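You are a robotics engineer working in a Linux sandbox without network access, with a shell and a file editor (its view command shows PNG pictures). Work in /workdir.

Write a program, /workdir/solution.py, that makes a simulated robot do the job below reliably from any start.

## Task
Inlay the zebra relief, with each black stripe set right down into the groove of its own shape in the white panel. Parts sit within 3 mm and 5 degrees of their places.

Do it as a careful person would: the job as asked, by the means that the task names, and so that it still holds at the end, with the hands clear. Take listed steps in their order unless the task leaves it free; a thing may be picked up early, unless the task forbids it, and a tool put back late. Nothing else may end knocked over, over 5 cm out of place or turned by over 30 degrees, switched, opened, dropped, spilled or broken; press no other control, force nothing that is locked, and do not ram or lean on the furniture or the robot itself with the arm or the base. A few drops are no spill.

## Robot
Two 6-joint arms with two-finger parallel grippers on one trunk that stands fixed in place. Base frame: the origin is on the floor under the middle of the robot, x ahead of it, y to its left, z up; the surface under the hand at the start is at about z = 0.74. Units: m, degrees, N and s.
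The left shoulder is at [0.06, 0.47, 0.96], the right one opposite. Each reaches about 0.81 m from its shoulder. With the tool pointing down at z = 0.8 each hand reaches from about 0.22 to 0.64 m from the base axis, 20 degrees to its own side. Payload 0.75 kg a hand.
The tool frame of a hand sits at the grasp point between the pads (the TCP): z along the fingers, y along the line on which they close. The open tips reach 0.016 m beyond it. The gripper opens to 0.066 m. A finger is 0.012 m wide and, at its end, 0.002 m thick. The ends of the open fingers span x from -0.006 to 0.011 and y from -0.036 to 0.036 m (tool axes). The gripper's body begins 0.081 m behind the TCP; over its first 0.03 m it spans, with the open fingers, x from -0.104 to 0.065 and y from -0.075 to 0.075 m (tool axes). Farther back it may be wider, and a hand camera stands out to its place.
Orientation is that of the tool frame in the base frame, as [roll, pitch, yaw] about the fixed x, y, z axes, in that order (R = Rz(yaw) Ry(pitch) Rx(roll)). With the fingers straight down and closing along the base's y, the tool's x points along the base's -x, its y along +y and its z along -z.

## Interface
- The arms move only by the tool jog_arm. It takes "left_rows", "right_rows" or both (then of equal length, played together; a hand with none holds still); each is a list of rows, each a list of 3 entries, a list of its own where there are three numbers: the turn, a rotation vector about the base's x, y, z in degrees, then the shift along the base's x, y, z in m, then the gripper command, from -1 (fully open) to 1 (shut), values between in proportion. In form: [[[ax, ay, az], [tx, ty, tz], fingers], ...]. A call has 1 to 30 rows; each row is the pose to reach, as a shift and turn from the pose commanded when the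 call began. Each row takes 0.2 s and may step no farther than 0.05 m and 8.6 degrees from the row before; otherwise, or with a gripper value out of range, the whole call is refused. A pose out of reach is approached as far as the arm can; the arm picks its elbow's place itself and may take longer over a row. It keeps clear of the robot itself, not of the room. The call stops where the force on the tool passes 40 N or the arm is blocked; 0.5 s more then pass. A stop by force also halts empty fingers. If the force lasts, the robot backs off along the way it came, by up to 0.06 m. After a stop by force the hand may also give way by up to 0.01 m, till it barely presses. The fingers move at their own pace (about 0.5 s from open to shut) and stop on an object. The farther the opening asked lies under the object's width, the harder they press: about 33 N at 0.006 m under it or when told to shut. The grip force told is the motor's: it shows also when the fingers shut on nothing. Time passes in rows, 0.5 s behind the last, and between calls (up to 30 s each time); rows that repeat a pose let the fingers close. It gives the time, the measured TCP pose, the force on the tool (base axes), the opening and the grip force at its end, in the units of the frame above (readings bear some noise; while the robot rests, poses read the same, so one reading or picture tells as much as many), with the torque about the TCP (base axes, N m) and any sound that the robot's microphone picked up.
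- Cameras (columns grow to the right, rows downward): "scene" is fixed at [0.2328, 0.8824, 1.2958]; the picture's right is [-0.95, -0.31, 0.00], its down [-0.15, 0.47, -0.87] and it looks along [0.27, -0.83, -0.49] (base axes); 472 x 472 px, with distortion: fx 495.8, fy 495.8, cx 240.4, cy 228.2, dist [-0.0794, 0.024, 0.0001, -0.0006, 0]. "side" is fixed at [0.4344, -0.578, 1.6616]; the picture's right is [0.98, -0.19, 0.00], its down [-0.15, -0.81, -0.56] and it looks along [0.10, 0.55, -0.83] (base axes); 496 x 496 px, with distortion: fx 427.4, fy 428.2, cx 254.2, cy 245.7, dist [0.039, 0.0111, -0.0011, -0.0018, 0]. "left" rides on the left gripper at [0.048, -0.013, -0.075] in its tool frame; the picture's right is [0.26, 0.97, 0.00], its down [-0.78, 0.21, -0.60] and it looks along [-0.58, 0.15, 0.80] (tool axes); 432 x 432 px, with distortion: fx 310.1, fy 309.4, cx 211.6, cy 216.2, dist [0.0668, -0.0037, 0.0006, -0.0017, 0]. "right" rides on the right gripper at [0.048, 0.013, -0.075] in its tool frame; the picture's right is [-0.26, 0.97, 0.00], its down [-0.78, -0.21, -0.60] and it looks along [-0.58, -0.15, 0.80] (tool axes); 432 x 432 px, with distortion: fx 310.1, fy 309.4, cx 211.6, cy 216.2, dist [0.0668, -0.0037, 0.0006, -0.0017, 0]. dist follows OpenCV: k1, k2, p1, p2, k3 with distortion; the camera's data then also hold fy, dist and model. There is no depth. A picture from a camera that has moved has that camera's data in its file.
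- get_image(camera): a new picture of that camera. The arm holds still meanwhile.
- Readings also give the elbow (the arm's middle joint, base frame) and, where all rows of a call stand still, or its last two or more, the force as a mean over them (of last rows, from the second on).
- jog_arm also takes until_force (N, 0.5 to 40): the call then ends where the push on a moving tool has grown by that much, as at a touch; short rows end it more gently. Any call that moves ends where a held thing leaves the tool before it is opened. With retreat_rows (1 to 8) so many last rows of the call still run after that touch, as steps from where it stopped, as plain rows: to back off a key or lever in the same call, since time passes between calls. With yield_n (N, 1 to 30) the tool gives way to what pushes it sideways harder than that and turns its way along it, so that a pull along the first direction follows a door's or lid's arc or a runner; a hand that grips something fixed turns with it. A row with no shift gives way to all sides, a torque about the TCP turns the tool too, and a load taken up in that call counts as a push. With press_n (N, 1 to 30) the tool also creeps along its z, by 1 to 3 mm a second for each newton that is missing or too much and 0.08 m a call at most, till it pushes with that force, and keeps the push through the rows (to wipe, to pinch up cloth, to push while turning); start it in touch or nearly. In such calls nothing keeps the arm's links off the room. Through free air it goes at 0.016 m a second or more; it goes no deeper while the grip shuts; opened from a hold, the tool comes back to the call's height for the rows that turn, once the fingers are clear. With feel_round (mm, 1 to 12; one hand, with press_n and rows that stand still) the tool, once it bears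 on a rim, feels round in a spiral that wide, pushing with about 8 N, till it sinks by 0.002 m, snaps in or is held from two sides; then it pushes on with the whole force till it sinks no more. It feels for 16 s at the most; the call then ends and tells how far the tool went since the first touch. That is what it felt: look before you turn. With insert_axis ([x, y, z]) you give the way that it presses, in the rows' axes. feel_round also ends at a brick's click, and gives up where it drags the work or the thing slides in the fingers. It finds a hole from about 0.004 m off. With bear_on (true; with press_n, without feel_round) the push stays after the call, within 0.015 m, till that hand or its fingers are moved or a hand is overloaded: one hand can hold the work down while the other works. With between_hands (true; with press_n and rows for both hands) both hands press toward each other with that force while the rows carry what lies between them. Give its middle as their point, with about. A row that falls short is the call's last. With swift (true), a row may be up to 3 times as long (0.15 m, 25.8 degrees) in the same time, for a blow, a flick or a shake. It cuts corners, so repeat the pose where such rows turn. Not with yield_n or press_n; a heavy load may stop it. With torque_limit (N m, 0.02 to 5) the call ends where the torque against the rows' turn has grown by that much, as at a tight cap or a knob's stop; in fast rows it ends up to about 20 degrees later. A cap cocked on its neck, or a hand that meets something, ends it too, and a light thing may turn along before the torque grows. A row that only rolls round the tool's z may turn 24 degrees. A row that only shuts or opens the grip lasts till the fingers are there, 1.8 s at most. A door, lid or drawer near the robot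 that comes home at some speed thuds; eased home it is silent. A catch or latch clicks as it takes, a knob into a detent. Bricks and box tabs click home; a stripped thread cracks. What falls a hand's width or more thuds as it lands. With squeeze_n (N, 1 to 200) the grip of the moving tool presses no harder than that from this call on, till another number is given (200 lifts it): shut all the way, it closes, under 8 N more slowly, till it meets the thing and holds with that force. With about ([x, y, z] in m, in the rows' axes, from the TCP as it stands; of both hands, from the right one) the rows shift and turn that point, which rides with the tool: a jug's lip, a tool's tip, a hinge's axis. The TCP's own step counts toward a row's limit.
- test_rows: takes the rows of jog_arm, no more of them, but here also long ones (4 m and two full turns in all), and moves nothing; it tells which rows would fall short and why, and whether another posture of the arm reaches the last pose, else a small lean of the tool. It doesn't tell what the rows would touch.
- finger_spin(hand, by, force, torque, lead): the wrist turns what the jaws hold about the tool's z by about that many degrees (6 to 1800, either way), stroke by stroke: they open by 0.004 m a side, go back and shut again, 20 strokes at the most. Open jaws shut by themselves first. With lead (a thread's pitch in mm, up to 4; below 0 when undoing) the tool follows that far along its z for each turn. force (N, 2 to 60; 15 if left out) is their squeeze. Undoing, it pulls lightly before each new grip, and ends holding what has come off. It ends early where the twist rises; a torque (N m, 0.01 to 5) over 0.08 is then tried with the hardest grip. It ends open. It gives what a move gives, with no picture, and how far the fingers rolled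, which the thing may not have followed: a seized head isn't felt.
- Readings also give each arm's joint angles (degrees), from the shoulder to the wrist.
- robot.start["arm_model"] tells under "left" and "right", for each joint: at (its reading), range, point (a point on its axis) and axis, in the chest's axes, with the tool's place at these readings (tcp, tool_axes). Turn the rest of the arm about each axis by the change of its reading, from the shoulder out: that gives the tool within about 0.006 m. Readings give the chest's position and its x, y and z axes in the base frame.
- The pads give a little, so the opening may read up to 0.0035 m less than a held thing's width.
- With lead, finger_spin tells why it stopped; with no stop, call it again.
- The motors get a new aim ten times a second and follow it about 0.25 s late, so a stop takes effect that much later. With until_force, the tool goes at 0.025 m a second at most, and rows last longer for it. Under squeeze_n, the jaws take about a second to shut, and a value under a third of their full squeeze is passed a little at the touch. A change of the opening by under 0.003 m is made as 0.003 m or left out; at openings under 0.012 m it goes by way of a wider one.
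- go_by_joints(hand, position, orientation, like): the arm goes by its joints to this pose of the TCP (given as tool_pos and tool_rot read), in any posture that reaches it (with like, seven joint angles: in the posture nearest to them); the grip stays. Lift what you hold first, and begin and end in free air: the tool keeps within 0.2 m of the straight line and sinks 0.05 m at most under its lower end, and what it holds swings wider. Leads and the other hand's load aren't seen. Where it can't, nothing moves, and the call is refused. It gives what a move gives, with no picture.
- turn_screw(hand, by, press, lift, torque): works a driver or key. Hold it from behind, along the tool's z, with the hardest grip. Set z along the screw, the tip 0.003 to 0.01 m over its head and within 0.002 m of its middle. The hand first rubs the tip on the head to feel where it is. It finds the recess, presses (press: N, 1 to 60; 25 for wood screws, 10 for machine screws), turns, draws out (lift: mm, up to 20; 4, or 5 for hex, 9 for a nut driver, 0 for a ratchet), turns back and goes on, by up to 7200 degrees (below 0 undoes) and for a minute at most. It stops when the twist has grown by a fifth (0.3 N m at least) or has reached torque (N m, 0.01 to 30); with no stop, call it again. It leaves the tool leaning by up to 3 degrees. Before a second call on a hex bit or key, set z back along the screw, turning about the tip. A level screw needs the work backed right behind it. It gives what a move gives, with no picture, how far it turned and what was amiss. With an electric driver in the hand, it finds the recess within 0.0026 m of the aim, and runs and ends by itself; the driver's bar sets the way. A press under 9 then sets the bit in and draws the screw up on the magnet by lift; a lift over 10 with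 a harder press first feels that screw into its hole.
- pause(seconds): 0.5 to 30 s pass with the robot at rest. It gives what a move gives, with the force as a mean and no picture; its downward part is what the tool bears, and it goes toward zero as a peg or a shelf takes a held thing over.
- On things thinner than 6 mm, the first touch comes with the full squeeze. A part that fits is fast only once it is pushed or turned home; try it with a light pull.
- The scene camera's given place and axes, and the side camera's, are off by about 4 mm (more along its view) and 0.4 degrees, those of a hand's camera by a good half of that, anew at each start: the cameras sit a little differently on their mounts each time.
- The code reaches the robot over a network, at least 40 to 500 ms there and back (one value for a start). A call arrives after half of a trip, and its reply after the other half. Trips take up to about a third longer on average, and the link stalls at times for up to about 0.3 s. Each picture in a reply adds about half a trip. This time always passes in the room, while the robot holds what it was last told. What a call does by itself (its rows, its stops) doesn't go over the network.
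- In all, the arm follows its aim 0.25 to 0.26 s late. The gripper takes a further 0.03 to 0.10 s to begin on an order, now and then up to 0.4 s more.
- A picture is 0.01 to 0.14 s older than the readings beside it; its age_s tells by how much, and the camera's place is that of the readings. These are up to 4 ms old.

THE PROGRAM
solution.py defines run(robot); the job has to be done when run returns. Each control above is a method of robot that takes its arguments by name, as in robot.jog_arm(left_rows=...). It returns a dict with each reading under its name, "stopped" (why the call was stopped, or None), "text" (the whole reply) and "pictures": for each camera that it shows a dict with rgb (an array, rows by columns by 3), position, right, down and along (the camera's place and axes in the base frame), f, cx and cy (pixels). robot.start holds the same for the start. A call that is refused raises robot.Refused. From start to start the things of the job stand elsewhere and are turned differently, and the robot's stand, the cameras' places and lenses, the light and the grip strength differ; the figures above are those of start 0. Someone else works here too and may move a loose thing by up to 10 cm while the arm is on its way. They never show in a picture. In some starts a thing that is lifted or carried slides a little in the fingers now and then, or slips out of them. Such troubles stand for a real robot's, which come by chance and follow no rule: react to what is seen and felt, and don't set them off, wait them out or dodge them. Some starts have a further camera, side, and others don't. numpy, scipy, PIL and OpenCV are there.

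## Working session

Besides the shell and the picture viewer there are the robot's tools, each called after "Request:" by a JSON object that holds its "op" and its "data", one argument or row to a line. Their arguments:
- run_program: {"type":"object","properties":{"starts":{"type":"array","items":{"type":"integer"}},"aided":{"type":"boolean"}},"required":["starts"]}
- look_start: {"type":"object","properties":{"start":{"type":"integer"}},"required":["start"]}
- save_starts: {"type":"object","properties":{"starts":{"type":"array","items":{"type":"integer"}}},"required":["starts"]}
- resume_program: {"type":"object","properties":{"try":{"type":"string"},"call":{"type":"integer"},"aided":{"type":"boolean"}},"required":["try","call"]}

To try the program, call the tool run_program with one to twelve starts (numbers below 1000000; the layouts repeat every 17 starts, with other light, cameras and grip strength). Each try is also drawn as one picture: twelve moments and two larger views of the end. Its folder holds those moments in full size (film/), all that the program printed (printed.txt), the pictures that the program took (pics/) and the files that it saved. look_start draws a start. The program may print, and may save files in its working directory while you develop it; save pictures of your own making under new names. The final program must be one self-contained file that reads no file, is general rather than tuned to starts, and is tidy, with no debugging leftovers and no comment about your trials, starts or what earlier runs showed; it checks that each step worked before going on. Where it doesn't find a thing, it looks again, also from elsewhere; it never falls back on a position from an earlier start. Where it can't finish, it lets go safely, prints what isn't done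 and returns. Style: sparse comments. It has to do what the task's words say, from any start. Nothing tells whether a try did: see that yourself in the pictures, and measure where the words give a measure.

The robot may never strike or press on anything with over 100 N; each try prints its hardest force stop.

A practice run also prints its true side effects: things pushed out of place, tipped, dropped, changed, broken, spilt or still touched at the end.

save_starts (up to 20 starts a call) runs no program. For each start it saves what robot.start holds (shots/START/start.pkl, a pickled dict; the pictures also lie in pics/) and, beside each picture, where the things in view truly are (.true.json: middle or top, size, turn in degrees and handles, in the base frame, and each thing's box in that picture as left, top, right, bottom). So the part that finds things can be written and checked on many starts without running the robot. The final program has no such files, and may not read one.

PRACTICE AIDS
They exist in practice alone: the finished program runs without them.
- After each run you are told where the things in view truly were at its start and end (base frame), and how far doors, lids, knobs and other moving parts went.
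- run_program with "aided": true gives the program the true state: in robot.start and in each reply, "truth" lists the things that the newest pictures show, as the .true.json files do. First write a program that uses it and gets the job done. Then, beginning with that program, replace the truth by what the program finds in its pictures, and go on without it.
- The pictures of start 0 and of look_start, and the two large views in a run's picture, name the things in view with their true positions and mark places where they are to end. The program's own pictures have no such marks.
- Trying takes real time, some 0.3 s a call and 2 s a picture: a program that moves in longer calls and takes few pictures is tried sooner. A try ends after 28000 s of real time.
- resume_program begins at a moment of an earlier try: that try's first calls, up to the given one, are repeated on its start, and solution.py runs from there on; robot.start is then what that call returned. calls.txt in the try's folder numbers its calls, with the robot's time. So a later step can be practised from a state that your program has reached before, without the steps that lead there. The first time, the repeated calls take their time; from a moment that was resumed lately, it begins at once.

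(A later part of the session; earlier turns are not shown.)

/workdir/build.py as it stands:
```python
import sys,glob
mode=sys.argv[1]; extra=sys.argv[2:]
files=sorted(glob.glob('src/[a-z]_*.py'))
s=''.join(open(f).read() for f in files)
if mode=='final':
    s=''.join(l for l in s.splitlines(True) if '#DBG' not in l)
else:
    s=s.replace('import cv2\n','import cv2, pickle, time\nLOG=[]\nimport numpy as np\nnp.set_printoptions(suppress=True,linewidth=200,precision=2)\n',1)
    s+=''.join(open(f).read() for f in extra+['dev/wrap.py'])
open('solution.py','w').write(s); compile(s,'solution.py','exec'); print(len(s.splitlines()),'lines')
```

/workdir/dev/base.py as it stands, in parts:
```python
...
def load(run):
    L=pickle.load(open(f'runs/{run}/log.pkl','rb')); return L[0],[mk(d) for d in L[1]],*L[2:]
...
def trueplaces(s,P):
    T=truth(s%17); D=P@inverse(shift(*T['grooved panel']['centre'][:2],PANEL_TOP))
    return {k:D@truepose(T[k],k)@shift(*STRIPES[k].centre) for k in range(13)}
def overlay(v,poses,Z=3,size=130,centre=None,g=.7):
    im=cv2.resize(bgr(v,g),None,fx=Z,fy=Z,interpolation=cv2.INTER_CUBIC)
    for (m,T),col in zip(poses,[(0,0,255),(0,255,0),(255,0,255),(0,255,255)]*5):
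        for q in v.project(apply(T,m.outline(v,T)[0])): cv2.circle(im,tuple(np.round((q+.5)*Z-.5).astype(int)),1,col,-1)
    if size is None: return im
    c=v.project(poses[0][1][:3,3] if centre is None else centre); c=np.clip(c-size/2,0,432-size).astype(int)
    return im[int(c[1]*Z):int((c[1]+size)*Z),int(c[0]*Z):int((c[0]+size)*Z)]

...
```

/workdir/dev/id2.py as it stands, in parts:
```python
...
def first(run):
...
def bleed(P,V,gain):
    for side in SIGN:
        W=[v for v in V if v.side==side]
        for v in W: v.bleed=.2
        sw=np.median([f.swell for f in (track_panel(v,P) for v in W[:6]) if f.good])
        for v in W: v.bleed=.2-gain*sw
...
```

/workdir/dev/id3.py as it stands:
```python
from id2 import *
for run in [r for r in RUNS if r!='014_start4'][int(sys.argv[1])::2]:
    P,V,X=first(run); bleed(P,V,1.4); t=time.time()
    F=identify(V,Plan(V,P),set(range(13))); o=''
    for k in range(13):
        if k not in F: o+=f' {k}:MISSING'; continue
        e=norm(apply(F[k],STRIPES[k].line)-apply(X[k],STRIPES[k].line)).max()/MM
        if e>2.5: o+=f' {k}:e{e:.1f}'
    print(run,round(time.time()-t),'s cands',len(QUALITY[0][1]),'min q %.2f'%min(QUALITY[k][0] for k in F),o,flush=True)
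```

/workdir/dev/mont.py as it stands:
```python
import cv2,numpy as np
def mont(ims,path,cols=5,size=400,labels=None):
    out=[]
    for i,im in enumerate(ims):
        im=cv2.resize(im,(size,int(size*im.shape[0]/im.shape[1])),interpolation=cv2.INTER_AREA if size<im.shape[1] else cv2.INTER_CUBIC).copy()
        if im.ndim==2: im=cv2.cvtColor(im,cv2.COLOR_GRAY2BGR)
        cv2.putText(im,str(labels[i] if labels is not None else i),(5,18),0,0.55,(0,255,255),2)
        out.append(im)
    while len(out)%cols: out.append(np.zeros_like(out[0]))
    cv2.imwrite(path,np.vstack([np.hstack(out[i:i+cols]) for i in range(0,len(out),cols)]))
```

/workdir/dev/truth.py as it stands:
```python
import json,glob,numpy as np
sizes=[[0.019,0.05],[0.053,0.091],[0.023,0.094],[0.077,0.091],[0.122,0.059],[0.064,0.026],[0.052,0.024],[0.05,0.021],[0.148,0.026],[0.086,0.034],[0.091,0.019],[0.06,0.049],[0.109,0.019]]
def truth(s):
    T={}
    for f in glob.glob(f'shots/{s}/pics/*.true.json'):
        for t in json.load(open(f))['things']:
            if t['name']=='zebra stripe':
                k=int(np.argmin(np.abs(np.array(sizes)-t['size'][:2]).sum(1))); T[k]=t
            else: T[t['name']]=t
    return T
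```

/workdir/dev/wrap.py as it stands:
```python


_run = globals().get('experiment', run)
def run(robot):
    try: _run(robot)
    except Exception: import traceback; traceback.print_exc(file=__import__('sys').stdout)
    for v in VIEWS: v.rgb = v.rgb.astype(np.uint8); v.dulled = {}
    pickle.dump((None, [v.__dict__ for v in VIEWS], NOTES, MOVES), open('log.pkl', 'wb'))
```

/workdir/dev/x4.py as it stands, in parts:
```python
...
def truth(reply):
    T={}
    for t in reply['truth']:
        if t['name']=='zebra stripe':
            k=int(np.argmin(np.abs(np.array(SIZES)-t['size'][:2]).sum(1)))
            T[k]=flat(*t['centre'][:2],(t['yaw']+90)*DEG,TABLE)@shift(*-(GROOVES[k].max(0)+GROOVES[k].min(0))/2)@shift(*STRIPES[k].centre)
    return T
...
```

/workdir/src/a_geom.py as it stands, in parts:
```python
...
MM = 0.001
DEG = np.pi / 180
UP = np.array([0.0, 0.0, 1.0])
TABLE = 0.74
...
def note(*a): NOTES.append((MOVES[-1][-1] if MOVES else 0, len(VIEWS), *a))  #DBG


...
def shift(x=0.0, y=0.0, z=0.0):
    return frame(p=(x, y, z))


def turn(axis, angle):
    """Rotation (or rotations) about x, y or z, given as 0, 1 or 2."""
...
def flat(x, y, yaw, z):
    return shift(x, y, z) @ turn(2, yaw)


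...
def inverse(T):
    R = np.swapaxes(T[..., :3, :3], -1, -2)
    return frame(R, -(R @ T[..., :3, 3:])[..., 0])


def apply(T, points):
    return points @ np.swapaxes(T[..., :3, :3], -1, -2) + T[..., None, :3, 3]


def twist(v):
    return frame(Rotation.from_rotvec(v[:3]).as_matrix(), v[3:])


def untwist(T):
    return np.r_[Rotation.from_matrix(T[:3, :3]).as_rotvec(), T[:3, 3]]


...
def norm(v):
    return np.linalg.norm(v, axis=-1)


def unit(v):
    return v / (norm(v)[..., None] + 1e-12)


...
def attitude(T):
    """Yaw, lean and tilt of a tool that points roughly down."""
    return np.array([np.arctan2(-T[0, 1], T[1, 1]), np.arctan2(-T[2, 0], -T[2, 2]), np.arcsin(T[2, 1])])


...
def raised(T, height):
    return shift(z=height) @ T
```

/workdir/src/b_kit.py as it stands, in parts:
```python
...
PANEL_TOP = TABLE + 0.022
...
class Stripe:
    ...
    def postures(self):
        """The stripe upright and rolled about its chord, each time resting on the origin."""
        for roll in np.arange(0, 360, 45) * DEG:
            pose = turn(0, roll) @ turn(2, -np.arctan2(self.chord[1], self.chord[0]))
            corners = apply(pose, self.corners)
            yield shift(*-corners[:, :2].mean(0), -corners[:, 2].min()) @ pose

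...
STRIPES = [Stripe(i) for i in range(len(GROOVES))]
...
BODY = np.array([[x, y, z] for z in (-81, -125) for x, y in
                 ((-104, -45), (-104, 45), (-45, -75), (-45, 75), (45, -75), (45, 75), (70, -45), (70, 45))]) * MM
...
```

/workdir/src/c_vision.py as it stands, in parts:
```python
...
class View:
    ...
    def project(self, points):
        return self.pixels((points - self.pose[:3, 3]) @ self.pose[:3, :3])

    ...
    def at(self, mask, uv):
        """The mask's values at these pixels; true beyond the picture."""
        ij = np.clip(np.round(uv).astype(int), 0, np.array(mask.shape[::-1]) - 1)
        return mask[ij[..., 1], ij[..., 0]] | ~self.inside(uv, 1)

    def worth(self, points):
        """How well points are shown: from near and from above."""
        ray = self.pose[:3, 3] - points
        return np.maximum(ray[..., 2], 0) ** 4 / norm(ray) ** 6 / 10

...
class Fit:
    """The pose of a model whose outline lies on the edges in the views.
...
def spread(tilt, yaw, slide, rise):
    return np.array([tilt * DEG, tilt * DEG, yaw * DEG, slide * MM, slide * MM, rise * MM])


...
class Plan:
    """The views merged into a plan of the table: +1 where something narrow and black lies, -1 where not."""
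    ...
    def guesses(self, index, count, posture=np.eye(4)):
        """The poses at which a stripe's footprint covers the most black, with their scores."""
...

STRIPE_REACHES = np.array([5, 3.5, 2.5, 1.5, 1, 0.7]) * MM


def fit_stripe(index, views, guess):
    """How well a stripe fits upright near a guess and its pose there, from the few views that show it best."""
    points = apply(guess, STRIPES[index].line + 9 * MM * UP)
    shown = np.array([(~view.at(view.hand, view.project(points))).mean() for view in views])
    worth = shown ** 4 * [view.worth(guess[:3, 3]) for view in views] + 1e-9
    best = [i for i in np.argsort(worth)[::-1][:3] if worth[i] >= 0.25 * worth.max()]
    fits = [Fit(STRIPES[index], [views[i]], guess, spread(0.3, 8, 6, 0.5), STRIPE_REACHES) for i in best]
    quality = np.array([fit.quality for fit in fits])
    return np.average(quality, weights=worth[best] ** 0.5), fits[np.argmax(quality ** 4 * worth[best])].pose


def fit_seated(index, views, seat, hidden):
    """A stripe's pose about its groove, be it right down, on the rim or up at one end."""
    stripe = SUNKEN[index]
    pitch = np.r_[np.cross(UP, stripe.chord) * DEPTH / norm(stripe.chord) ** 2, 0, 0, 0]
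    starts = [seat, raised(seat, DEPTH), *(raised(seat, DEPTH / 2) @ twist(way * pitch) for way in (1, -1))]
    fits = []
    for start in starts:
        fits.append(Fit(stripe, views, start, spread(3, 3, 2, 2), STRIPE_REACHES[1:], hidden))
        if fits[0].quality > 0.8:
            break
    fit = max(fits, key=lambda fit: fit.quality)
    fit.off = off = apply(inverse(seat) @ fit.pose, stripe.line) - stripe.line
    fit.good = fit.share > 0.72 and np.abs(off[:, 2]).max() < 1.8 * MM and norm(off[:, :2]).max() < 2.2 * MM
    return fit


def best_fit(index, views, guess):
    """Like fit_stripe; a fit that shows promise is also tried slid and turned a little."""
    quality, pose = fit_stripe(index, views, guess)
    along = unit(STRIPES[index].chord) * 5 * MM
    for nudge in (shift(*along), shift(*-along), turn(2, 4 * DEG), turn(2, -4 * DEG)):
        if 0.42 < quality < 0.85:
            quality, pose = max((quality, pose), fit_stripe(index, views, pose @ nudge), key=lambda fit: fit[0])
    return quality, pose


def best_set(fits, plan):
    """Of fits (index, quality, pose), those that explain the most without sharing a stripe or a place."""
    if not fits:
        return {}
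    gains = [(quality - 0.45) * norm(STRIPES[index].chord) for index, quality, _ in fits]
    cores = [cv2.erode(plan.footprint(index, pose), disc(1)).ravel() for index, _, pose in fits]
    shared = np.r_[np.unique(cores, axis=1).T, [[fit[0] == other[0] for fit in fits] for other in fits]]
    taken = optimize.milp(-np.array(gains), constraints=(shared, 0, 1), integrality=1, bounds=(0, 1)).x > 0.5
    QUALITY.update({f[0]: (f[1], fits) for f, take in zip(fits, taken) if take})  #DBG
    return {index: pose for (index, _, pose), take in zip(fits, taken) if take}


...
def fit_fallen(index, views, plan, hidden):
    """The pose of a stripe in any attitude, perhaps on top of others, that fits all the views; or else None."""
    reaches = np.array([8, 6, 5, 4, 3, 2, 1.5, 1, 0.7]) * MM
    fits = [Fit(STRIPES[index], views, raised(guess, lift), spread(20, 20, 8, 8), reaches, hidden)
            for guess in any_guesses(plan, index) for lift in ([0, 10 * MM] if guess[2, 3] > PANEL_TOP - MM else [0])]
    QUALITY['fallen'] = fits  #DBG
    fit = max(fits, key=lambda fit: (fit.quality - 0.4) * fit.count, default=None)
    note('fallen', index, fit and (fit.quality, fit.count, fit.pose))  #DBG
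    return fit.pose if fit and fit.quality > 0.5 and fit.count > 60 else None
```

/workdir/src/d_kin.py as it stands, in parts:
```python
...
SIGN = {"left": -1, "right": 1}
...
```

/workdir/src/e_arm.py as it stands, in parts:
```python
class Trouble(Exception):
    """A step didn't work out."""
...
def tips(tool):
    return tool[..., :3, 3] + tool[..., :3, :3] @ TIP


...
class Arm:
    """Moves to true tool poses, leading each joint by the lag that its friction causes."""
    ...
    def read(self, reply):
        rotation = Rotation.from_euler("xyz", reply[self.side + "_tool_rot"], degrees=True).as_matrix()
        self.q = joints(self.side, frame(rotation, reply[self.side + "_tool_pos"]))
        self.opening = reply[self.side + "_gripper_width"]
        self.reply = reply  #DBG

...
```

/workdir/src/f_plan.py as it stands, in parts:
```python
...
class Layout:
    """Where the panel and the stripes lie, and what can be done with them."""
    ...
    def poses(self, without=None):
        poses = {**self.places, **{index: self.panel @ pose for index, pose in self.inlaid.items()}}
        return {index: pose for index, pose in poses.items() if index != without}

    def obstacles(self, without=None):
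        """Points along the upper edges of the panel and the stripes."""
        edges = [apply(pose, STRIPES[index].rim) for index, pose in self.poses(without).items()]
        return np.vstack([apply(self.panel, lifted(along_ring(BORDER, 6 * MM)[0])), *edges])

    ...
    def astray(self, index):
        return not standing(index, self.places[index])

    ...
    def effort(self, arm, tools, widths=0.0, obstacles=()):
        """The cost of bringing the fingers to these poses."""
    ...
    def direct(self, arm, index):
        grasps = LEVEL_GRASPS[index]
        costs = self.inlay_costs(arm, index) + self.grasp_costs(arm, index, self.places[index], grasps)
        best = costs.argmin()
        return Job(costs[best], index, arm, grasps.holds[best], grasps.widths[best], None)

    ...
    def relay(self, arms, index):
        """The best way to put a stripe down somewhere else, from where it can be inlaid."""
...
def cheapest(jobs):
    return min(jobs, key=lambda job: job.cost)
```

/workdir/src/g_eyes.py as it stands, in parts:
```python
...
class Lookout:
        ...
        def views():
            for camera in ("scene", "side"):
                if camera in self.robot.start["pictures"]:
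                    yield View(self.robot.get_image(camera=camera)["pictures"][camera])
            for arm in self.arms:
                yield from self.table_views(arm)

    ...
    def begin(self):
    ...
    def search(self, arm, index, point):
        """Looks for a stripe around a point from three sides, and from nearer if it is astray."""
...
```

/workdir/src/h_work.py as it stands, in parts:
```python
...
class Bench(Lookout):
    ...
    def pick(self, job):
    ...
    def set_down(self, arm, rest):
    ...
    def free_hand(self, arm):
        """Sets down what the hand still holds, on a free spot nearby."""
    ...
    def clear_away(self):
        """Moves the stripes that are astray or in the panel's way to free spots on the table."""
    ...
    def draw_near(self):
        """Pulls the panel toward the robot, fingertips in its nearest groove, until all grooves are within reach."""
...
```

```bash
cd /workdir; cat > dev/id5.py <<'E'
from id2 import *
run='016_start110'
P,V,X=first(run); bleed(P,V,1.4); plan=Plan(V,P)
print([round(v.bleed,2) for v in V][::12])
ims=[]
for k in (7,8):
    q,T=fit_stripe(k,V,X[k]); print(k,q,untwist(inverse(X[k])@T)/U)
    pts=apply(X[k],STRIPES[k].line+9*MM*UP)
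    shown=np.array([(~v.at(v.hand,v.project(pts))).mean() for v in V]); w=shown**4*[v.worth(X[k][:3,3]) for v in V]
    g=[g for sc,g in plan.guesses(k,8) if norm(g[:3,3]-X[k][:3,3])<.01][0]
    q2,T2=best_fit(k,V,g); print('  from guess',q2,untwist(inverse(X[k])@T2)/U)
    for i in np.argsort(w)[::-1][:3]:
        f=Fit(STRIPES[k],[V[i]],X[k],spread(.3,8,6,.5),STRIPE_REACHES); f2=Fit(STRIPES[k],[V[i]],g,spread(.3,8,6,.5),STRIPE_REACHES)
        print('   view',i,w[i],f.quality,untwist(inverse(X[k])@f.pose)/U,f2.quality,untwist(inverse(X[k])@f2.pose)/U)
        ims.append(overlay(V[i],[(STRIPES[k],f.pose),(STRIPES[k],f2.pose)],Z=3,size=170))
cv2.imwrite('view/t.png',np.vstack([np.hstack(ims[:3]),np.hstack(ims[3:])]))
E
python dev/id5.py
```

```text
[np.float64(0.46), np.float64(0.55)]
7 0.6729102847154435 [ 0.    0.01 -0.03  0.31 -0.03 -0.02]
  from guess 0.5394303019387515 [-0.01 -0.    7.04  2.29  0.64  0.01]
   view 6 0.5925557453807703 0.6396529052111246 [ 0.    0.01 -0.03  0.31 -0.03 -0.02] 0.4870946199171528 [-0.   -0.    7.07  2.22  0.59 -0.  ]
   view 7 0.2531271616739808 0.7237945206626878 [-0.01 -0.   -0.17  0.12 -0.32 -0.02] 0.5816405272053453 [ 0.01 -0.01  6.42  1.73 -0.25  0.04]
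   view 8 0.145067462925846 0.7407076957763158 [-0.03 -0.01 -0.22  0.02  0.22 -0.04] 0.5650026228165814 [-0.   -0.    8.59  2.41  0.67 -0.01]
8 0.7337325517703638 [-0.    0.    0.41 -0.15 -0.35 -0.03]
  from guess 0.5449778467516283 [ 0.03 -0.01  0.08 -0.1  -0.67 -0.06]
   view 8 0.41022013156764026 0.673545732797981 [ 0.03 -0.    0.08 -0.1  -0.67 -0.06] 0.5356818594554147 [-0.   -0.01  2.65 -2.72 -0.83 -0.01]
   view 6 0.36505017408125384 0.7975344492836648 [-0.    0.    0.41 -0.15 -0.35 -0.03] 0.48729793911479596 [ 0.   -0.01  1.03 -0.5  -0.39 -0.02]
   view 7 0.04196262453040189 0.7683035857531691 [ 0.02 -0.02  0.31 -0.27 -0.04 -0.01] 0.4732749551456891 [ 0.01  0.01  2.68 -2.25 -0.36  0.01]
```

View /workdir/view/t.png

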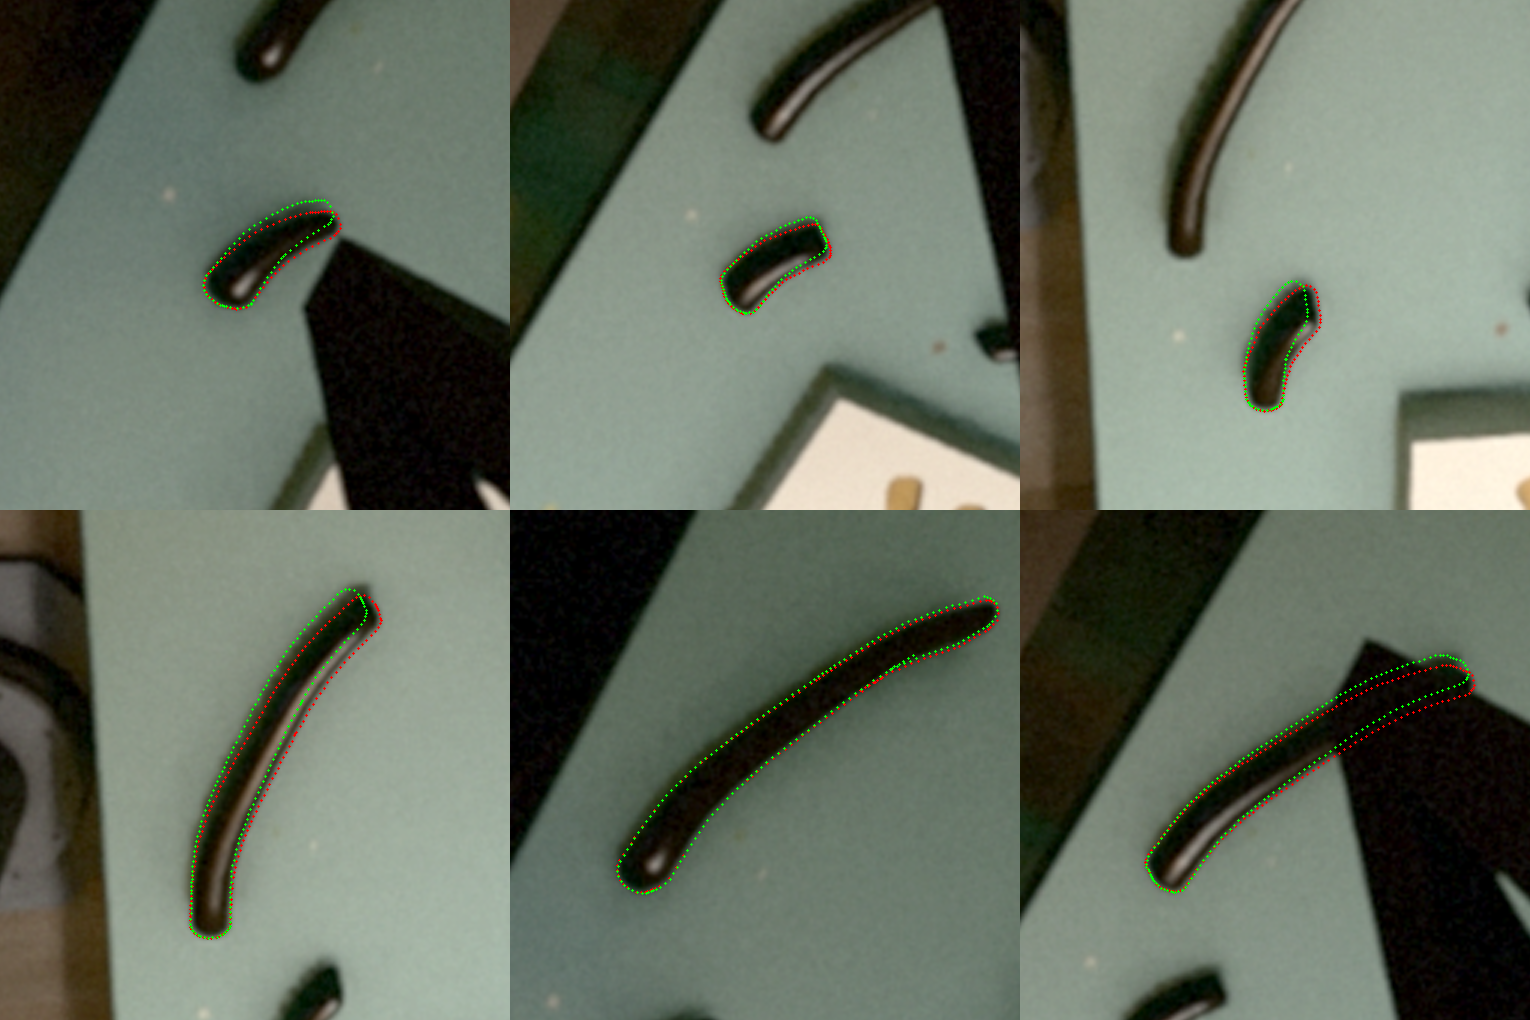

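```bash
cd /workdir; cat > dev/id6.py <<'E'
from id2 import *
import id2, base
S={'a':[5,3.5,2.5,1.5,1,.7],'b':[9,7,5,3.5,2.5,1.5,1,.7],'c':[7,7,5,3.5,2.5,1.5,1,.7],'d':[12,9,7,5,3.5,2.5,1.5,1,.7]}
rng=np.random.default_rng(0); res={k:[] for k in S}
for run in ['016_start110','016_start112','012_start8','012_start2','015_start104','012_start16','015_start101','012_start5'][int(sys.argv[1])::2]:
    P,V,X=first(run); bleed(P,V,1.4)
    for k in range(13):
        base.STRIPE_REACHES=np.array(S['a'])*MM
        q0,T=fit_stripe(k,V,X[k]); L=norm(STRIPES[k].chord)
        for r in range(2):
            g=T@flat(*rng.normal(0,3*MM,2),rng.normal(0,3*MM/(L/2)),0)
            for n,s in S.items():
                base.STRIPE_REACHES=np.array(s)*MM
                q,p=fit_stripe(k,V,g); res[n].append((q-q0,norm(apply(p,STRIPES[k].line)-apply(T,STRIPES[k].line)).max()/MM))
for n,r in res.items():
    r=np.array(r); print(n,'q lost>.05: %.2f'%(r[:,0]<-.05).mean(),'err>1.5 %.2f'%(r[:,1]>1.5).mean(),len(r))
E
(python dev/id6.py 0 >/tmp/a.txt & python dev/id6.py 1 >/tmp/b.txt; wait); cat /tmp/a.txt /tmp/b.txt
```

```text
a q lost>.05: 0.37 err>1.5 0.19 104
b q lost>.05: 0.17 err>1.5 0.04 104
c q lost>.05: 0.18 err>1.5 0.06 104
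d q lost>.05: 0.12 err>1.5 0.03 104
a q lost>.05: 0.28 err>1.5 0.16 104
b q lost>.05: 0.14 err>1.5 0.05 104
c q lost>.05: 0.16 err>1.5 0.09 104
d q lost>.05: 0.12 err>1.5 0.02 104
```

```bash
cd /workdir; python - <<'E'
p='src/c_vision.py'; s=open(p).read()
s=s.replace("STRIPE_REACHES = np.array([5, 3.5, 2.5, 1.5, 1, 0.7]) * MM","STRIPE_REACHES = np.array([12, 9, 7, 5, 3.5, 2.5, 1.5, 1, 0.7]) * MM")
s=s.replace("STRIPE_REACHES[1:], hidden","STRIPE_REACHES[4:], hidden")
s=s.replace("""    for nudge in (shift(*along), shift(*-along), turn(2, 4 * DEG), turn(2, -4 * DEG)):""","""    for nudge in (shift(*along), shift(*-along), shift()):""")
s=s.replace("a fit that shows promise is also tried slid and turned a little.","a fit that shows promise is also tried slid along either way.")
open(p,'w').write(s)
E
cat > dev/si1.py <<'E'
from base import *
import base
for run in sys.argv[1:]:
    _,V,N,M=load(run); o=[]
    for n in N:
        if n[2]=='sight':
            k,q,tw,pose=n[3:7]; v=V[n[1]-1]; g=pose@inverse(twist(tw)); r=[]
            for s in ([5,3.5,2.5,1.5,1,.7],[12,9,7,5,3.5,2.5,1.5,1,.7]):
                base.STRIPE_REACHES=np.array(s)*MM; r.append(fit_stripe(k,[v],g))
            r.append(best_fit(k,[v],g))
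            d=[norm(apply(r[0][1],STRIPES[k].line)-apply(x[1],STRIPES[k].line)).max()/MM for x in r[1:]]
            o.append(f'{k}:{r[0][0]:.2f}/{r[1][0]:.2f}/{r[2][0]:.2f}'+(f'(d{d[0]:.1f},{d[1]:.1f})' if max(d)>.7 else ''))
    print(run,*o)
E
python dev/si1.py 015_start101 015_start103 015_start104 016_start110 016_start112
(python dev/id3.py 0 >/tmp/a.txt & python dev/id3.py 1 >/tmp/b.txt; wait); cat /tmp/a.txt /tmp/b.txt
```

```text
015_start101 10:0.77/0.77/0.78 1:0.78/0.78/0.79 0:0.83/0.83/0.84 3:0.74/0.74/0.74 4:0.79/0.79/0.81 2:0.78/0.78/0.78 2:0.75/0.75/0.77(d0.0,0.8) 7:0.79/0.79/0.79 6:0.73/0.73/0.75 8:0.71/0.71/0.72 5:0.85/0.85/0.85 9:0.73/0.73/0.74 10:0.68/0.68/0.68 10:0.68/0.49/0.49(d3.2,3.2) 9:0.71/0.71/0.71 12:0.84/0.84/0.84 11:0.81/0.81/0.81
015_start103 0:0.78/0.78/0.78 1:0.00/0.00/0.00 0:0.40/0.39/0.39 1:0.82/0.82/0.83 0:0.35/0.35/0.35 0:0.38/0.37/0.37 3:0.73/0.73/0.73 0:0.46/0.47/0.49 0:0.70/0.70/0.71 2:0.86/0.86/0.86 2:0.73/0.73/0.75 4:0.84/0.84/0.85 7:0.77/0.77/0.77 8:0.83/0.83/0.84 6:0.87/0.87/0.87 6:0.57/0.57/0.57 5:0.83/0.83/0.83 5:0.88/0.88/0.88 5:0.48/0.48/0.49 5:0.70/0.70/0.71 9:0.79/0.79/0.80 11:0.80/0.80/0.81 11:0.62/0.63/0.65 10:0.77/0.77/0.77 12:0.73/0.73/0.77 12:0.88/0.88/0.88
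015_start104 7:0.85/0.85/0.85 1:0.80/0.80/0.80 3:0.78/0.78/0.78 4:0.82/0.82/0.82 0:0.81/0.81/0.85 2:0.94/0.94/0.94 2:0.77/0.77/0.82(d0.0,1.2) 7:0.77/0.77/0.77 8:0.78/0.78/0.79 5:0.84/0.84/0.85 6:0.90/0.90/0.90 6:0.75/0.75/0.76 10:0.75/0.75/0.76 9:0.79/0.79/0.80 12:0.68/0.68/0.68 11:0.79/0.79/0.80
016_start110 1:0.78/0.79/0.79 3:0.69/0.70/0.70 4:0.73/0.73/0.74 8:0.82/0.82/0.82 11:0.84/0.84/0.86 9:0.75/0.75/0.75 9:0.65/0.65/0.65 7:0.53/0.53/0.53 0:0.74/0.73/0.74 11:0.82/0.82/0.86 7:0.49/0.50/0.51(d0.1,0.9) 12:0.79/0.79/0.84(d0.0,0.9) 6:0.58/0.58/0.58 5:0.74/0.74/0.78 5:0.71/0.71/0.78(d0.0,0.8) 5:0.77/0.78/0.84(d0.0,0.9) 0:0.56/0.56/0.57 5:0.71/0.71/0.71 10:0.81/0.81/0.85 12:0.65/0.65/0.65 12:0.65/0.65/0.65 12:0.65/0.65/0.66
016_start112 1:0.83/0.83/0.84 3:0.65/0.65/0.67 4:0.82/0.82/0.83 8:0.76/0.76/0.76 11:0.76/0.76/0.78 0:0.73/0.73/0.74 5:0.87/0.86/0.86 6:0.80/0.80/0.81 10:0.74/0.74/0.74 11:0.62/0.62/0.62 12:0.80/0.80/0.80 6:0.84/0.84/0.86 9:0.73/0.73/0.76 6:0.75/0.75/0.76 5:0.69/0.69/0.72 6:0.77/0.77/0.77 6:0.80/0.80/0.81 12:0.69/0.69/0.69 12:0.73/0.73/0.75 0:0.71/0.71/0.72 9:0.75/0.75/0.78 9:0.73/0.73/0.74 9:0.68/0.68/0.70 7:0.80/0.80/0.82 9:0.78/0.78/0.79 7:0.70/0.70/0.71
012_start0 21 s cands 19 min q 0.73 
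012_start11 20 s cands 19 min q 0.76 
012_start15 22 s cands 21 min q 0.82 
012_start2 25 s cands 21 min q 0.79 
012_start3 23 s cands 20 min q 0.86 
012_start5 23 s cands 19 min q 0.74 
013_start0 22 s cands 18 min q 0.68 
015_start103 22 s cands 20 min q 0.84 
015_start106 25 s cands 20 min q 0.75 
015_start108 24 s cands 19 min q 0.82 
016_start112 22 s cands 20 min q 0.83 
012_start1 23 s cands 20 min q 0.78 
012_start12 22 s cands 20 min q 0.84 
012_start16 24 s cands 20 min q 0.73 
012_start26 23 s cands 21 min q 0.85 
012_start4 23 s cands 21 min q 0.77 
012_start8 23 s cands 18 min q 0.72 
015_start101 23 s cands 20 min q 0.76 
015_start104 23 s cands 20 min q 0.78 
015_start107 21 s cands 18 min q 0.82 
016_start110 21 s cands 16 min q 0.66 
```

```bash
cd /workdir; python - <<'E'
p='src/c_vision.py'; s=open(p).read()
a=s.index('STRIPE_REACHES ='); b=s.index('def fit_seated')
s=s[:a]+'''WIDE = np.array([12, 9, 7, 5, 3.5, 2.5, 1.5, 1, 0.7]) * MM


def fit_stripe(index, views, guess):
    """How well a stripe fits upright near a guess and its pose there, from the few views that show it best."""
    stripe = STRIPES[index]
    points, along = apply(guess, stripe.line + 9 * MM * UP), unit(stripe.chord) * 4 * MM
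    shown = np.array([(~view.at(view.hand, view.project(points))).mean() for view in views])
    worth = shown ** 4 * [view.worth(guess[:3, 3]) for view in views] + 1e-9
    chosen = [i for i in np.argsort(worth)[::-1][:3] if worth[i] >= 0.25 * worth.max()]

    def fit_from(start, reaches):
        fits = [Fit(stripe, [views[i]], start, spread(0.3, 8, 6, 0.5), reaches) for i in chosen]
        quality = np.array([fit.quality for fit in fits])
        return np.average(quality, weights=worth[chosen] ** 0.5), fits[np.argmax(quality ** 4 * worth[chosen])].pose

    best = fit_from(guess, WIDE)
    for start in (guess, best[1], best[1] @ shift(*along), best[1] @ shift(*-along)):
        if 0.4 < best[0] < 0.85:
            best = max(best, fit_from(start, WIDE[3:]), key=lambda fit: fit[0])
    return best


'''+s[b:]
a=s.index('def best_fit'); b=s.index('def best_set')
s=s[:a]+s[b:]
s=s.replace('best_fit(index','fit_stripe(index').replace('STRIPE_REACHES[4:]','WIDE[4:]')
s=s.replace("""    reaches = np.array([8, 6, 5, 4, 3, 2, 1.5, 1, 0.7]) * MM
""","").replace("spread(20, 20, 8, 8), reaches, hidden)","spread(20, 20, 8, 8), WIDE[1:], hidden)")
open(p,'w').write(s)
E
cat > dev/si1.py <<'E'
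from base import *
for run in sys.argv[1:]:
    _,V,N,M=load(run); o=[]
    for n in N:
        if n[2]=='sight':
            k,q,tw,pose=n[3:7]; v=V[n[1]-1]; g=pose@inverse(twist(tw)); r=fit_stripe(k,[v],g)
            d=norm(apply(pose,STRIPES[k].line)-apply(r[1],STRIPES[k].line)).max()/MM
            o.append(f'{k}:{q:.2f}/{r[0]:.2f}'+(f'(d{d:.1f})' if d>.7 else ''))
    print(run,*o)
E
python dev/si1.py 015_start101 016_start110 
(python dev/id3.py 0 >/tmp/a.txt & python dev/id3.py 1 >/tmp/b.txt; wait); cat /tmp/a.txt /tmp/b.txt; cat dev/dr2.py dev/dr3.py dev/pl2.py dev/x7.py
```

```text
015_start101 10:0.77/0.77 1:0.78/0.78 0:0.83/0.83 3:0.74/0.74 4:0.79/0.80 2:0.78/0.78 2:0.75/0.77 7:0.79/0.79 6:0.73/0.74 8:0.71/0.72 5:0.85/0.85 9:0.73/0.73 10:0.68/0.68 10:0.92/0.68 9:0.90/0.71 12:0.84/0.84 11:0.81/0.81
016_start110 1:0.78/0.79 3:0.69/0.70 4:0.73/0.74 8:0.82/0.82 11:0.84/0.85 9:0.75/0.75 9:0.65/0.65 7:0.53/0.53 0:0.74/0.74 11:0.82/0.85 7:0.49/0.51(d1.1) 12:0.79/0.82 6:0.58/0.58 5:0.74/0.76 5:0.71/0.74 5:0.77/0.80 0:0.56/0.56 5:0.87/0.71(d2.2) 10:0.81/0.82 12:0.65/0.65 12:0.65/0.65 12:0.65/0.65
012_start0 19 s cands 19 min q 0.75 
012_start11 19 s cands 19 min q 0.76 
012_start15 19 s cands 21 min q 0.82 
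012_start2 19 s cands 22 min q 0.78 
012_start3 18 s cands 19 min q 0.86 
012_start5 17 s cands 18 min q 0.74 
013_start0 19 s cands 18 min q 0.81 
015_start103 18 s cands 20 min q 0.84 
015_start106 18 s cands 20 min q 0.77 
015_start108 20 s cands 19 min q 0.82 
016_start112 18 s cands 20 min q 0.81 
012_start1 21 s cands 20 min q 0.78 
012_start12 20 s cands 20 min q 0.83 
012_start16 21 s cands 20 min q 0.73 
012_start26 19 s cands 22 min q 0.85 
012_start4 19 s cands 21 min q 0.77 
012_start8 18 s cands 18 min q 0.71 
015_start101 19 s cands 19 min q 0.77 
015_start104 20 s cands 20 min q 0.77 
015_start107 19 s cands 18 min q 0.82 
016_start110 19 s cands 17 min q 0.67 
from base import *
from id2 import first,bleed
CASES=[(110,59,9),(110,71,11),(110,99,0),(110,103,5),(110,107,10),(112,67,10),(112,91,5),(112,107,12),(112,131,9)]
def case(s,v0,k,cache={}):
    if s not in cache:
        _,V,N,M=load(f'016_start{s}'); P,W,X=first(f'016_start{s}'); bleed(P,W,1.4)
        for v in V: v.bleed=[w.bleed for w in W if w.side==v.side][0]
        cache[s]=V,N
    V,N=cache[s]; P=level([n for n in N if n[2]=='find_panel'][-1][5],PANEL_TOP); W=V[v0:v0+3]; T={}
    for w in V[:v0+3]: T.update(vtruth(w))
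    D=P@inverse(flat(*T['grooved panel']['centre'][:2],(T['grooved panel']['yaw']+90)*DEG,PANEL_TOP))
    return P,W,T,D
if __name__=='__main__':
    ims=[];L=[]
    for s,v0,k in CASES:
        P,W,T,D=case(s,v0,k); c=apply(D,np.array([T[k]['centre']]))[0]
        for w in W[::2]:
            ims.append(overlay(w,[],2,170,c)); L.append(f"{s} s{k} tilt{T[k]['tilt']}")
    mont(ims,'view/t.png',6,280,L)
from dr2 import *
ims=[];L=[]
def known(T,D,k):
    return {j:D@tpose(T[j],j) for j in range(13) if j in T and j!=k and T[j]['tilt']<3 and T[j]['centre'][2]>.7}
for s,v0,k in CASES:
    P,W,T,D=case(s,v0,k); c=apply(D,np.array([T[k]['centre']]))[0]; K=known(T,D,k); t=time.time()
    plan=Plan(W,P,c[:2]-.2,c[:2]+.2); plan.claim(K); f=fit_fallen(k,W,plan,[w.hiding(K,1) for w in W])
    F=sorted(QUALITY['fallen'],key=lambda f:-(f.quality-.4)*f.count); tilt=lambda f:np.arccos(f.pose[2,2])/DEG
    print(s,k,'tilt',T[k]['tilt'],f'{time.time()-t:.1f}s',len(F),' | '.join(f'q{f.quality:.2f} n{f.count} t{tilt(f):.0f} d{norm(apply(f.pose,STRIPES[k].corners).mean(0)-c)/MM:.0f}' for f in F[:7]))
    for w in W[::2]:
        ims.append(overlay(w,[(STRIPES[k],F[0].pose)] if F else [],2,170,c)); L.append(f"{s} s{k} tilt{T[k]['tilt']}")
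mont(ims,'view/t.png',6,280,L)
from base import *
class R: start=pickle.load(open('shots/0/start.pkl','rb'))
A=[Arm(R,s) for s in SIGN]
def d(j):
    at=attitude(j.hold)/DEG; return f"{j.index}{j.arm.side[0]}{j.cost:.0f}"+(f"/{at[1]:.0f}" if abs(at[1])>20 else '')+(f"t{at[2]:.0f}" if abs(at[2])>1 else '')+(f"->({j.rest[0,3]:.2f},{j.rest[1,3]:.2f})" if j.rest is not None else '')
for s in map(int,sys.argv[1:]):
    t=time.time(); T=truth(s); P=shift(*T['grooved panel']['centre'][:2],PANEL_TOP); L=Layout(P); L.places=trueplaces(s,P)
    for a in A: a.fence=np.array([P[0,3]+.125,P[1,3],TABLE])
    o=L.obstacles()[:,:2]; L.bounds=o.min(0),o.max(0); o=f'{s} x{L.bounds[0][0]:.2f}:'
    L.pull=min(P[0,3]-.41,.135) if P[0,3]>.455 else 0
    for k in L.blockers() if L.pull else []:
        j=L.relay(A,k); o+=' B'+d(j); L.places[k]=j.rest
    L.panel=shift(-L.pull)@P; L.pull=0
    for G in (range(5),range(5,9),range(9,13)):
        for _ in range(12):
            todo=[k for k in G if k not in L.inlaid]
            if not todo: break
            j=cheapest([L.direct(a,k) for k in todo for a in A])
            if j.cost>6: j=cheapest([L.job(A,k) for k in todo])
            if not np.isfinite(j.cost): o+=f' STUCK{todo}'; break
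            if j.cost>6: o+=' '+d(j)
            if j.rest is None: L.inlaid[j.index]=STRIPES[j.index].seat; del L.places[j.index]
            else: L.places[j.index]=j.rest
    print(o,round(time.time()-t),flush=True)

def experiment(robot):
    b = Bench(robot); b.begin(); b.draw_near(); L = b.layout; rng = np.random.default_rng(3)
    for group in ({1, 3, 4}, {8}): b.inlay_group(group)
    for trial in range(22):
        free = [i for i in L.places if i not in L.inlaid]
        jobs = [j for j in (cheapest([L.direct(a, i) for a in b.arms]) for i in free) if j.cost < 14]
        if not jobs: break
        job = jobs[rng.integers(len(jobs))]; arm, index = job.arm, job.index
        try:
            b.pick(job)
            if trial % 3 == 2: goal = L.seat(index) @ shift(*rng.normal(0, 0.03, 2)) @ turn(2, rng.normal() * .4) @ inverse(arm.load)
            else:
                rests, costs = L.rests(index); costs += L.effort(arm, rests @ inverse(arm.load))
                goal = rests[np.argmin(costs + 3 * rng.random(len(costs)))] @ inverse(arm.load)
            goal = raised(goal, CRUISE - tips(goal)[2]); d = rng.normal(size=2); d = np.r_[unit(d), 0]
            arm.travel(shift(*-d * 0.06) @ goal)
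            w = arm.opening; arm.set_grip(w + 4 * MM); arm.cargo = None
            arm.move(shift(*d * 0.03) @ goal, 25 * MM); arm.set_grip(OPEN)
            note('drop', index, trial)
            b.search(arm, index, tips(goal))
        except Trouble as t:
            note('trouble', index, str(t)); p = tips(arm.tool); b.free_hand(arm)
            if index not in L.poses(): b.search(arm, index, p)
```

```bash
cd /workdir; (python dev/pl2.py 0 1 2 3 4 5 6 7 8 >/tmp/a.txt 2>&1 & python dev/pl2.py 9 10 11 12 13 14 15 16 >/tmp/b.txt 2>&1; wait); cat /tmp/a.txt /tmp/b.txt; python dev/dr3.py
```

```text
0 x0.29: B7l4->(0.35,0.25) 2r12->(0.35,-0.17) 2l6/36 6r7/36->(0.57,-0.33) 11r13/36t8->(0.55,-0.23) 5
1 x0.25: 4r8/36 5r8->(0.31,-0.11) 2
2 x0.33: B7l4->(0.39,0.25) 2r14/42 6r8t8->(0.59,-0.31) 1
3 x0.27: 2r11->(0.31,-0.18) 6r6t-8->(0.55,-0.24) 11r9/42->(0.55,-0.24) 3
4 x0.19: 4l8/-24 5r8->(0.31,-0.11) 8l13/-24t-8->(0.29,0.31) 3
5 x0.30: B10l7/-24->(0.38,0.38) 2r12->(0.36,-0.16) 11r7/-30 3
6 x0.30: B10l6->(0.48,0.25) 3l7->(0.58,0.35) 2r14t8->(0.34,-0.17) 3
7 x0.33: 2r15/42 1
8 x0.28: B7l4->(0.34,0.24) 2r11->(0.36,-0.14) 2l7/30 11r6/-24 4
9 x0.31: B7l4->(0.37,0.23) 3l7/-24 2r13->(0.35,-0.17) 2l6/36 4
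10 x0.32: 2r13->(0.36,-0.16) 1
11 x0.26: B8l7->(0.30,0.35) 2r7->(0.32,-0.11) 5r6/-30 1
12 x0.34: 2r9->(0.42,-0.10) 5r8/36 11r8/36->(0.52,-0.18) 2
13 x0.26: B4r14->(0.32,-0.23) B7l4->(0.34,0.25) 2r10->(0.32,-0.17) 1
14 x0.32: B10l8/30->(0.60,0.30) 2r15/30->(0.38,-0.14) 2l8/36 1
15 x0.28: B7l4->(0.32,0.30) 2r7->(0.36,-0.10) 5r6/30 6r11/36t8->(0.60,-0.22) 4
16 x0.31: B10l7->(0.47,0.40) 0l6 2r18/24t-8->(0.35,-0.16) 11r6/30 3
110 9 tilt 90 2.9s 44 q0.69 n227 t88 d2 | q0.64 n218 t105 d2 | q0.63 n219 t106 d2 | q0.64 n211 t91 d3 | q0.62 n206 t95 d2 | q0.62 n205 t95 d2 | q0.59 n196 t106 d3
110 11 tilt 90 2.5s 42 q0.66 n156 t79 d2 | q0.66 n155 t78 d2 | q0.60 n141 t86 d3 | q0.53 n125 t113 d3 | q0.51 n118 t105 d3 | q0.51 n110 t106 d3 | q0.49 n125 t91 d11
110 0 tilt 90 1.6s 24 q0.52 n44 t46 d189 | q0.44 n37 t51 d196 | q0.40 n30 t90 d218 | q0.37 n27 t93 d218 | q0.35 n26 t91 d225 | q0.33 n26 t92 d223 | q0.30 n21 t178 d193
110 5 tilt 180 1.8s 24 q0.75 n114 t178 d5 | q0.52 n85 t96 d6 | q0.48 n79 t145 d4 | q0.41 n69 t112 d4 | q0.41 n72 t76 d7 | q0.40 n77 t82 d9 | q0.40 n69 t124 d7
110 10 tilt 55 2.6s 42 q0.75 n146 t89 d130 | q0.73 n146 t96 d130 | q0.73 n142 t86 d128 | q0.69 n141 t90 d130 | q0.69 n126 t91 d139 | q0.65 n120 t89 d133 | q0.64 n120 t90 d132
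112 10 tilt 90 2.2s 24 q0.68 n281 t79 d4 | q0.68 n280 t77 d4 | q0.64 n262 t81 d4 | q0.64 n250 t85 d5 | q0.55 n227 t57 d5 | q0.53 n220 t118 d3 | q0.53 n209 t121 d3
112 5 tilt 90 1.9s 24 q0.70 n206 t89 d4 | q0.70 n207 t89 d4 | q0.69 n203 t89 d4 | q0.59 n190 t95 d3 | q0.55 n181 t98 d3 | q0.49 n149 t86 d4 | q0.46 n155 t171 d9
112 12 tilt 0 3.5s 48 q0.67 n276 t2 d5 | q0.64 n244 t2 d3 | q0.46 n194 t66 d5 | q0.45 n191 t34 d3 | q0.44 n196 t3 d1 | q0.44 n187 t106 d4 | q0.43 n192 t105 d4
112 9 tilt 117 3.2s 48 q0.71 n248 t116 d3 | q0.70 n249 t117 d3 | q0.65 n233 t124 d3 | q0.63 n238 t116 d2 | q0.60 n229 t116 d2 | q0.53 n191 t125 d3 | q0.49 n189 t156 d4
```

```bash
cd /workdir; cat > dev/pl3.py <<'E'
from base import *
class R: start=pickle.load(open('shots/0/start.pkl','rb'))
A=[Arm(R,s) for s in SIGN]
rng=np.random.default_rng(1)
s=3; T=truth(s); P=shift(*T['grooved panel']['centre'][:2],PANEL_TOP); L=Layout(P); L.places=trueplaces(s,P)
for a in A: a.fence=np.array([P[0,3]+.125,P[1,3],TABLE])
o=L.obstacles()[:,:2]; L.bounds=o.min(0),o.max(0); L.panel=shift(.41-P[0,3])@P
X=dict(L.places)
for k in (0,5,9,11,12,4,8):
  for roll in (2,4,6):
    out=''
    for rep in range(4):
        L.places={j:X[j] for j in X if j>6 and j!=k}
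        rests,c=L.rests(k); r=rests[rng.integers(len(rests))]
        L.places[k]=r@list(STRIPES[k].postures())[roll]
        t=time.time(); j=L.relay(A,k)
        if j.arm is None: out+=' | NONE (%.2f,%.2f)'%tuple(r[:2,3]); continue
        at=attitude(L.places[k]@j.hold)/DEG; at2=attitude(j.rest@j.hold)/DEG
        out+=f' | c{j.cost:.0f} w{j.width/MM:.0f} pick {at[1]:.0f},{at[2]:.0f} put {at2[1]:.0f},{at2[2]:.0f} ask {np.arccos(j.rest[2,2])/DEG:.0f} z{(apply(j.rest,STRIPES[k].corners)[:,2].min()-TABLE)/MM:.0f}'
    print(k,roll*45,out,'%.1fs'%(time.time()-t),flush=True)
E
python dev/pl3.py
```

```text
0 90  | c22 w18 pick 38,-0 put -0,-50 ask 40 z0 | c12 w18 pick -18,19 put 0,-50 ask 20 z7 | c17 w18 pick 35,-9 put 2,50 ask 30 z1 | c15 w18 pick 39,9 put 2,-50 ask 30 z1 0.7s
0 180  | c37 w15 pick 36,10 put -49,-13 ask 93 z41 | c31 w12 pick 36,-0 put -50,0 ask 94 z16 | c39 w13 pick 36,10 put -49,-13 ask 93 z22 | c31 w12 pick 36,10 put -49,-13 ask 93 z25 0.7s
0 270  | c20 w18 pick -6,19 put 5,-50 ask 20 z13 | c19 w18 pick 18,-19 put -0,50 ask 20 z10 | c16 w18 pick -29,10 put -2,-50 ask 30 z11 | c13 w18 pick 16,18 put -5,-50 ask 20 z13 0.7s
5 90  | c15 w18 pick -23,-19 put -0,50 ask 20 z11 | NONE (0.65,-0.04) | c16 w18 pick -1,20 put -5,-50 ask 20 z13 | c16 w18 pick 23,19 put 0,-50 ask 20 z11 0.5s
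5 180  | NONE (0.61,-0.02) | c36 w12 pick 36,-0 put -50,0 ask 94 z15 | c35 w12 pick 36,-10 put -49,13 ask 93 z25 | c34 w12 pick 36,-10 put -49,13 ask 93 z25 0.5s
5 270  | c16 w18 pick -14,19 put 0,-50 ask 20 z5 | c27 w18 pick 26,19 put -5,50 ask 60 z0 | c27 w18 pick 36,7 put 2,50 ask 50 z0 | c22 w18 pick 34,-9 put -2,-50 ask 50 z0 0.5s
9 90  | c13 w18 pick -1,20 put 0,-50 ask 20 z8 | c12 w18 pick 23,-18 put 0,50 ask 20 z7 | c17 w18 pick 23,-18 put 0,50 ask 20 z7 | c13 w18 pick 23,-18 put 0,50 ask 20 z7 0.9s
9 180  | c36 w12 pick 36,-0 put -50,0 ask 94 z0 | c36 w12 pick 36,-0 put -50,0 ask 94 z0 | c30 w12 pick 36,-0 put -50,0 ask 94 z0 | c36 w13 pick 36,-0 put -50,0 ask 94 z0 0.7s
9 270  | c23 w18 pick 46,-0 put 0,50 ask 40 z0 | c12 w18 pick 23,-18 put 0,50 ask 20 z6 | c12 w18 pick 23,-18 put 0,50 ask 20 z6 | c18 w18 pick -8,19 put 5,-50 ask 20 z11 0.7s
11 90  | NONE (0.67,-0.08) | c13 w18 pick 29,18 put 0,-50 ask 20 z6 | c14 w18 pick 40,9 put 2,-50 ask 30 z2 | c12 w18 pick -16,-19 put 0,50 ask 20 z8 1.2s
11 180  | c31 w11 pick 36,-0 put -50,0 ask 94 z0 | c32 w13 pick 36,-10 put -49,13 ask 93 z29 | c31 w12 pick 36,-0 put -50,0 ask 94 z9 | c33 w12 pick -24,10 put 48,-18 ask 104 z0 1.1s
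11 270  | c12 w18 pick 16,19 put -0,-50 ask 20 z9 | c13 w18 pick -4,-19 put 5,50 ask 20 z11 | c13 w18 pick 4,19 put -5,-50 ask 20 z11 | NONE (0.69,-0.02) 1.1s
12 90  | NONE (0.63,-0.12) | c21 w18 pick 29,-20 put 10,49 ask 22 z3 | c14 w18 pick -9,20 put 0,-50 ask 20 z8 | c14 w18 pick -9,20 put 0,-50 ask 20 z8 0.8s
12 180  | c30 w12 pick 36,-0 put -50,0 ask 94 z0 | c32 w12 pick 36,-10 put -49,13 ask 93 z0 | c31 w13 pick 36,-0 put -50,0 ask 94 z0 | c32 w13 pick 36,-0 put -50,0 ask 94 z0 0.8s
12 270  | c14 w18 pick -9,20 put 0,-50 ask 20 z9 | c14 w18 pick -9,20 put -0,-50 ask 20 z9 | c14 w18 pick -9,20 put -0,-50 ask 20 z9 | c16 w18 pick -29,10 put -5,-50 ask 31 z0 0.8s
4 90  | c17 w18 pick -30,20 put -10,-49 ask 22 z0 | c14 w18 pick 35,19 put 5,-50 ask 20 z0 | c16 w18 pick -23,-19 put 0,50 ask 20 z0 | c16 w18 pick 23,19 put 0,-50 ask 20 z0 0.6s
4 180  | c36 w12 pick 24,10 put -48,-18 ask 104 z0 | c33 w13 pick 36,10 put -49,-13 ask 93 z0 | c35 w13 pick 36,-0 put -50,0 ask 94 z0 | c46 w12 pick 24,20 put -42,-31 ask 99 z0 0.6s
4 270  | c18 w18 pick -11,-19 put 5,50 ask 20 z13 | c16 w18 pick 35,19 put 5,-50 ask 20 z12 | NONE (0.63,0.02) | c19 w18 pick 29,18 put 0,-50 ask 20 z11 0.7s
8 90  | c14 w18 pick -14,20 put -5,-50 ask 20 z4 | c15 w18 pick 1,-20 put 0,50 ask 20 z7 | c15 w18 pick 11,20 put 5,-50 ask 20 z4 | c14 w18 pick 14,-20 put 5,50 ask 20 z3 0.6s
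8 180  | c31 w13 pick 36,-0 put -50,0 ask 94 z0 | c33 w12 pick 36,-0 put -50,0 ask 94 z0 | c33 w13 pick 36,-0 put -50,0 ask 94 z0 | c31 w13 pick 36,-0 put -50,0 ask 94 z0 0.6s
8 270  | c18 w18 pick -11,-10 put -2,50 ask 30 z8 | c16 w18 pick 10,20 put 5,-50 ask 20 z9 | c18 w18 pick 34,10 put 7,-50 ask 32 z0 | c18 w18 pick -23,-10 put -5,50 ask 31 z3 0.7s
```

```bash
cd /workdir; cat > dev/x8.py <<'E'

def experiment(robot):
    b = Bench(robot); b.begin(); L = b.layout; rng = np.random.default_rng(int(robot.start['left_tool_pos'][0] * 1e4))
    b.draw_near()
    for trial in range(9):
        free = [i for i in L.places if not L.astray(i) and i not in (2, 3)]
        jobs = [j for j in (cheapest([L.direct(a, i) for a in b.arms]) for i in free) if j.cost < 10]
        if not jobs: break
        job = jobs[rng.integers(len(jobs))]; arm, index = job.arm, job.index
        try:
            b.pick(job)
            rests, costs = L.rests(index); best = None
            for way in (1, -1):
                yaw = attitude(inverse(arm.load))[0]
                pose = turn(2, yaw) @ turn(0, way * 58 * DEG) @ turn(2, -yaw)
                hold = inverse(arm.load)
                pose = raised(pose, max(h - apply(T, p)[:, 2].min() for T, p, h in ((pose, STRIPES[index].corners, 0.004), (pose @ hold, BODY, 0.025))))
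                c = costs + L.effort(arm, rests @ pose @ hold) + 3 * rng.random(len(costs)) + 30 * np.maximum(rests[:, 0, 3] - 0.5, 0)
                if best is None or c.min() < best[0]: best = c.min(), rests[c.argmin()] @ pose
            if not np.isfinite(best[0]): raise Trouble('no topple')
            b.set_down(arm, best[1])
            note('toppled', index, trial)
            b.search(arm, index, tips(arm.tool))
            L.failures.clear(); L.failures[index] = 0
            b.clear_away()
            note('cleared', index, index in L.places and not L.astray(index))
            if index in L.places and L.astray(index): L.failures[index] = 99
        except Trouble as t:
            note('trouble', index, str(t)); p = tips(arm.tool); b.free_hand(arm)
            if index not in L.poses(): b.search(arm, index, p)
E
python build.py dbg dev/x8.py
```

```text
1569 lines
```

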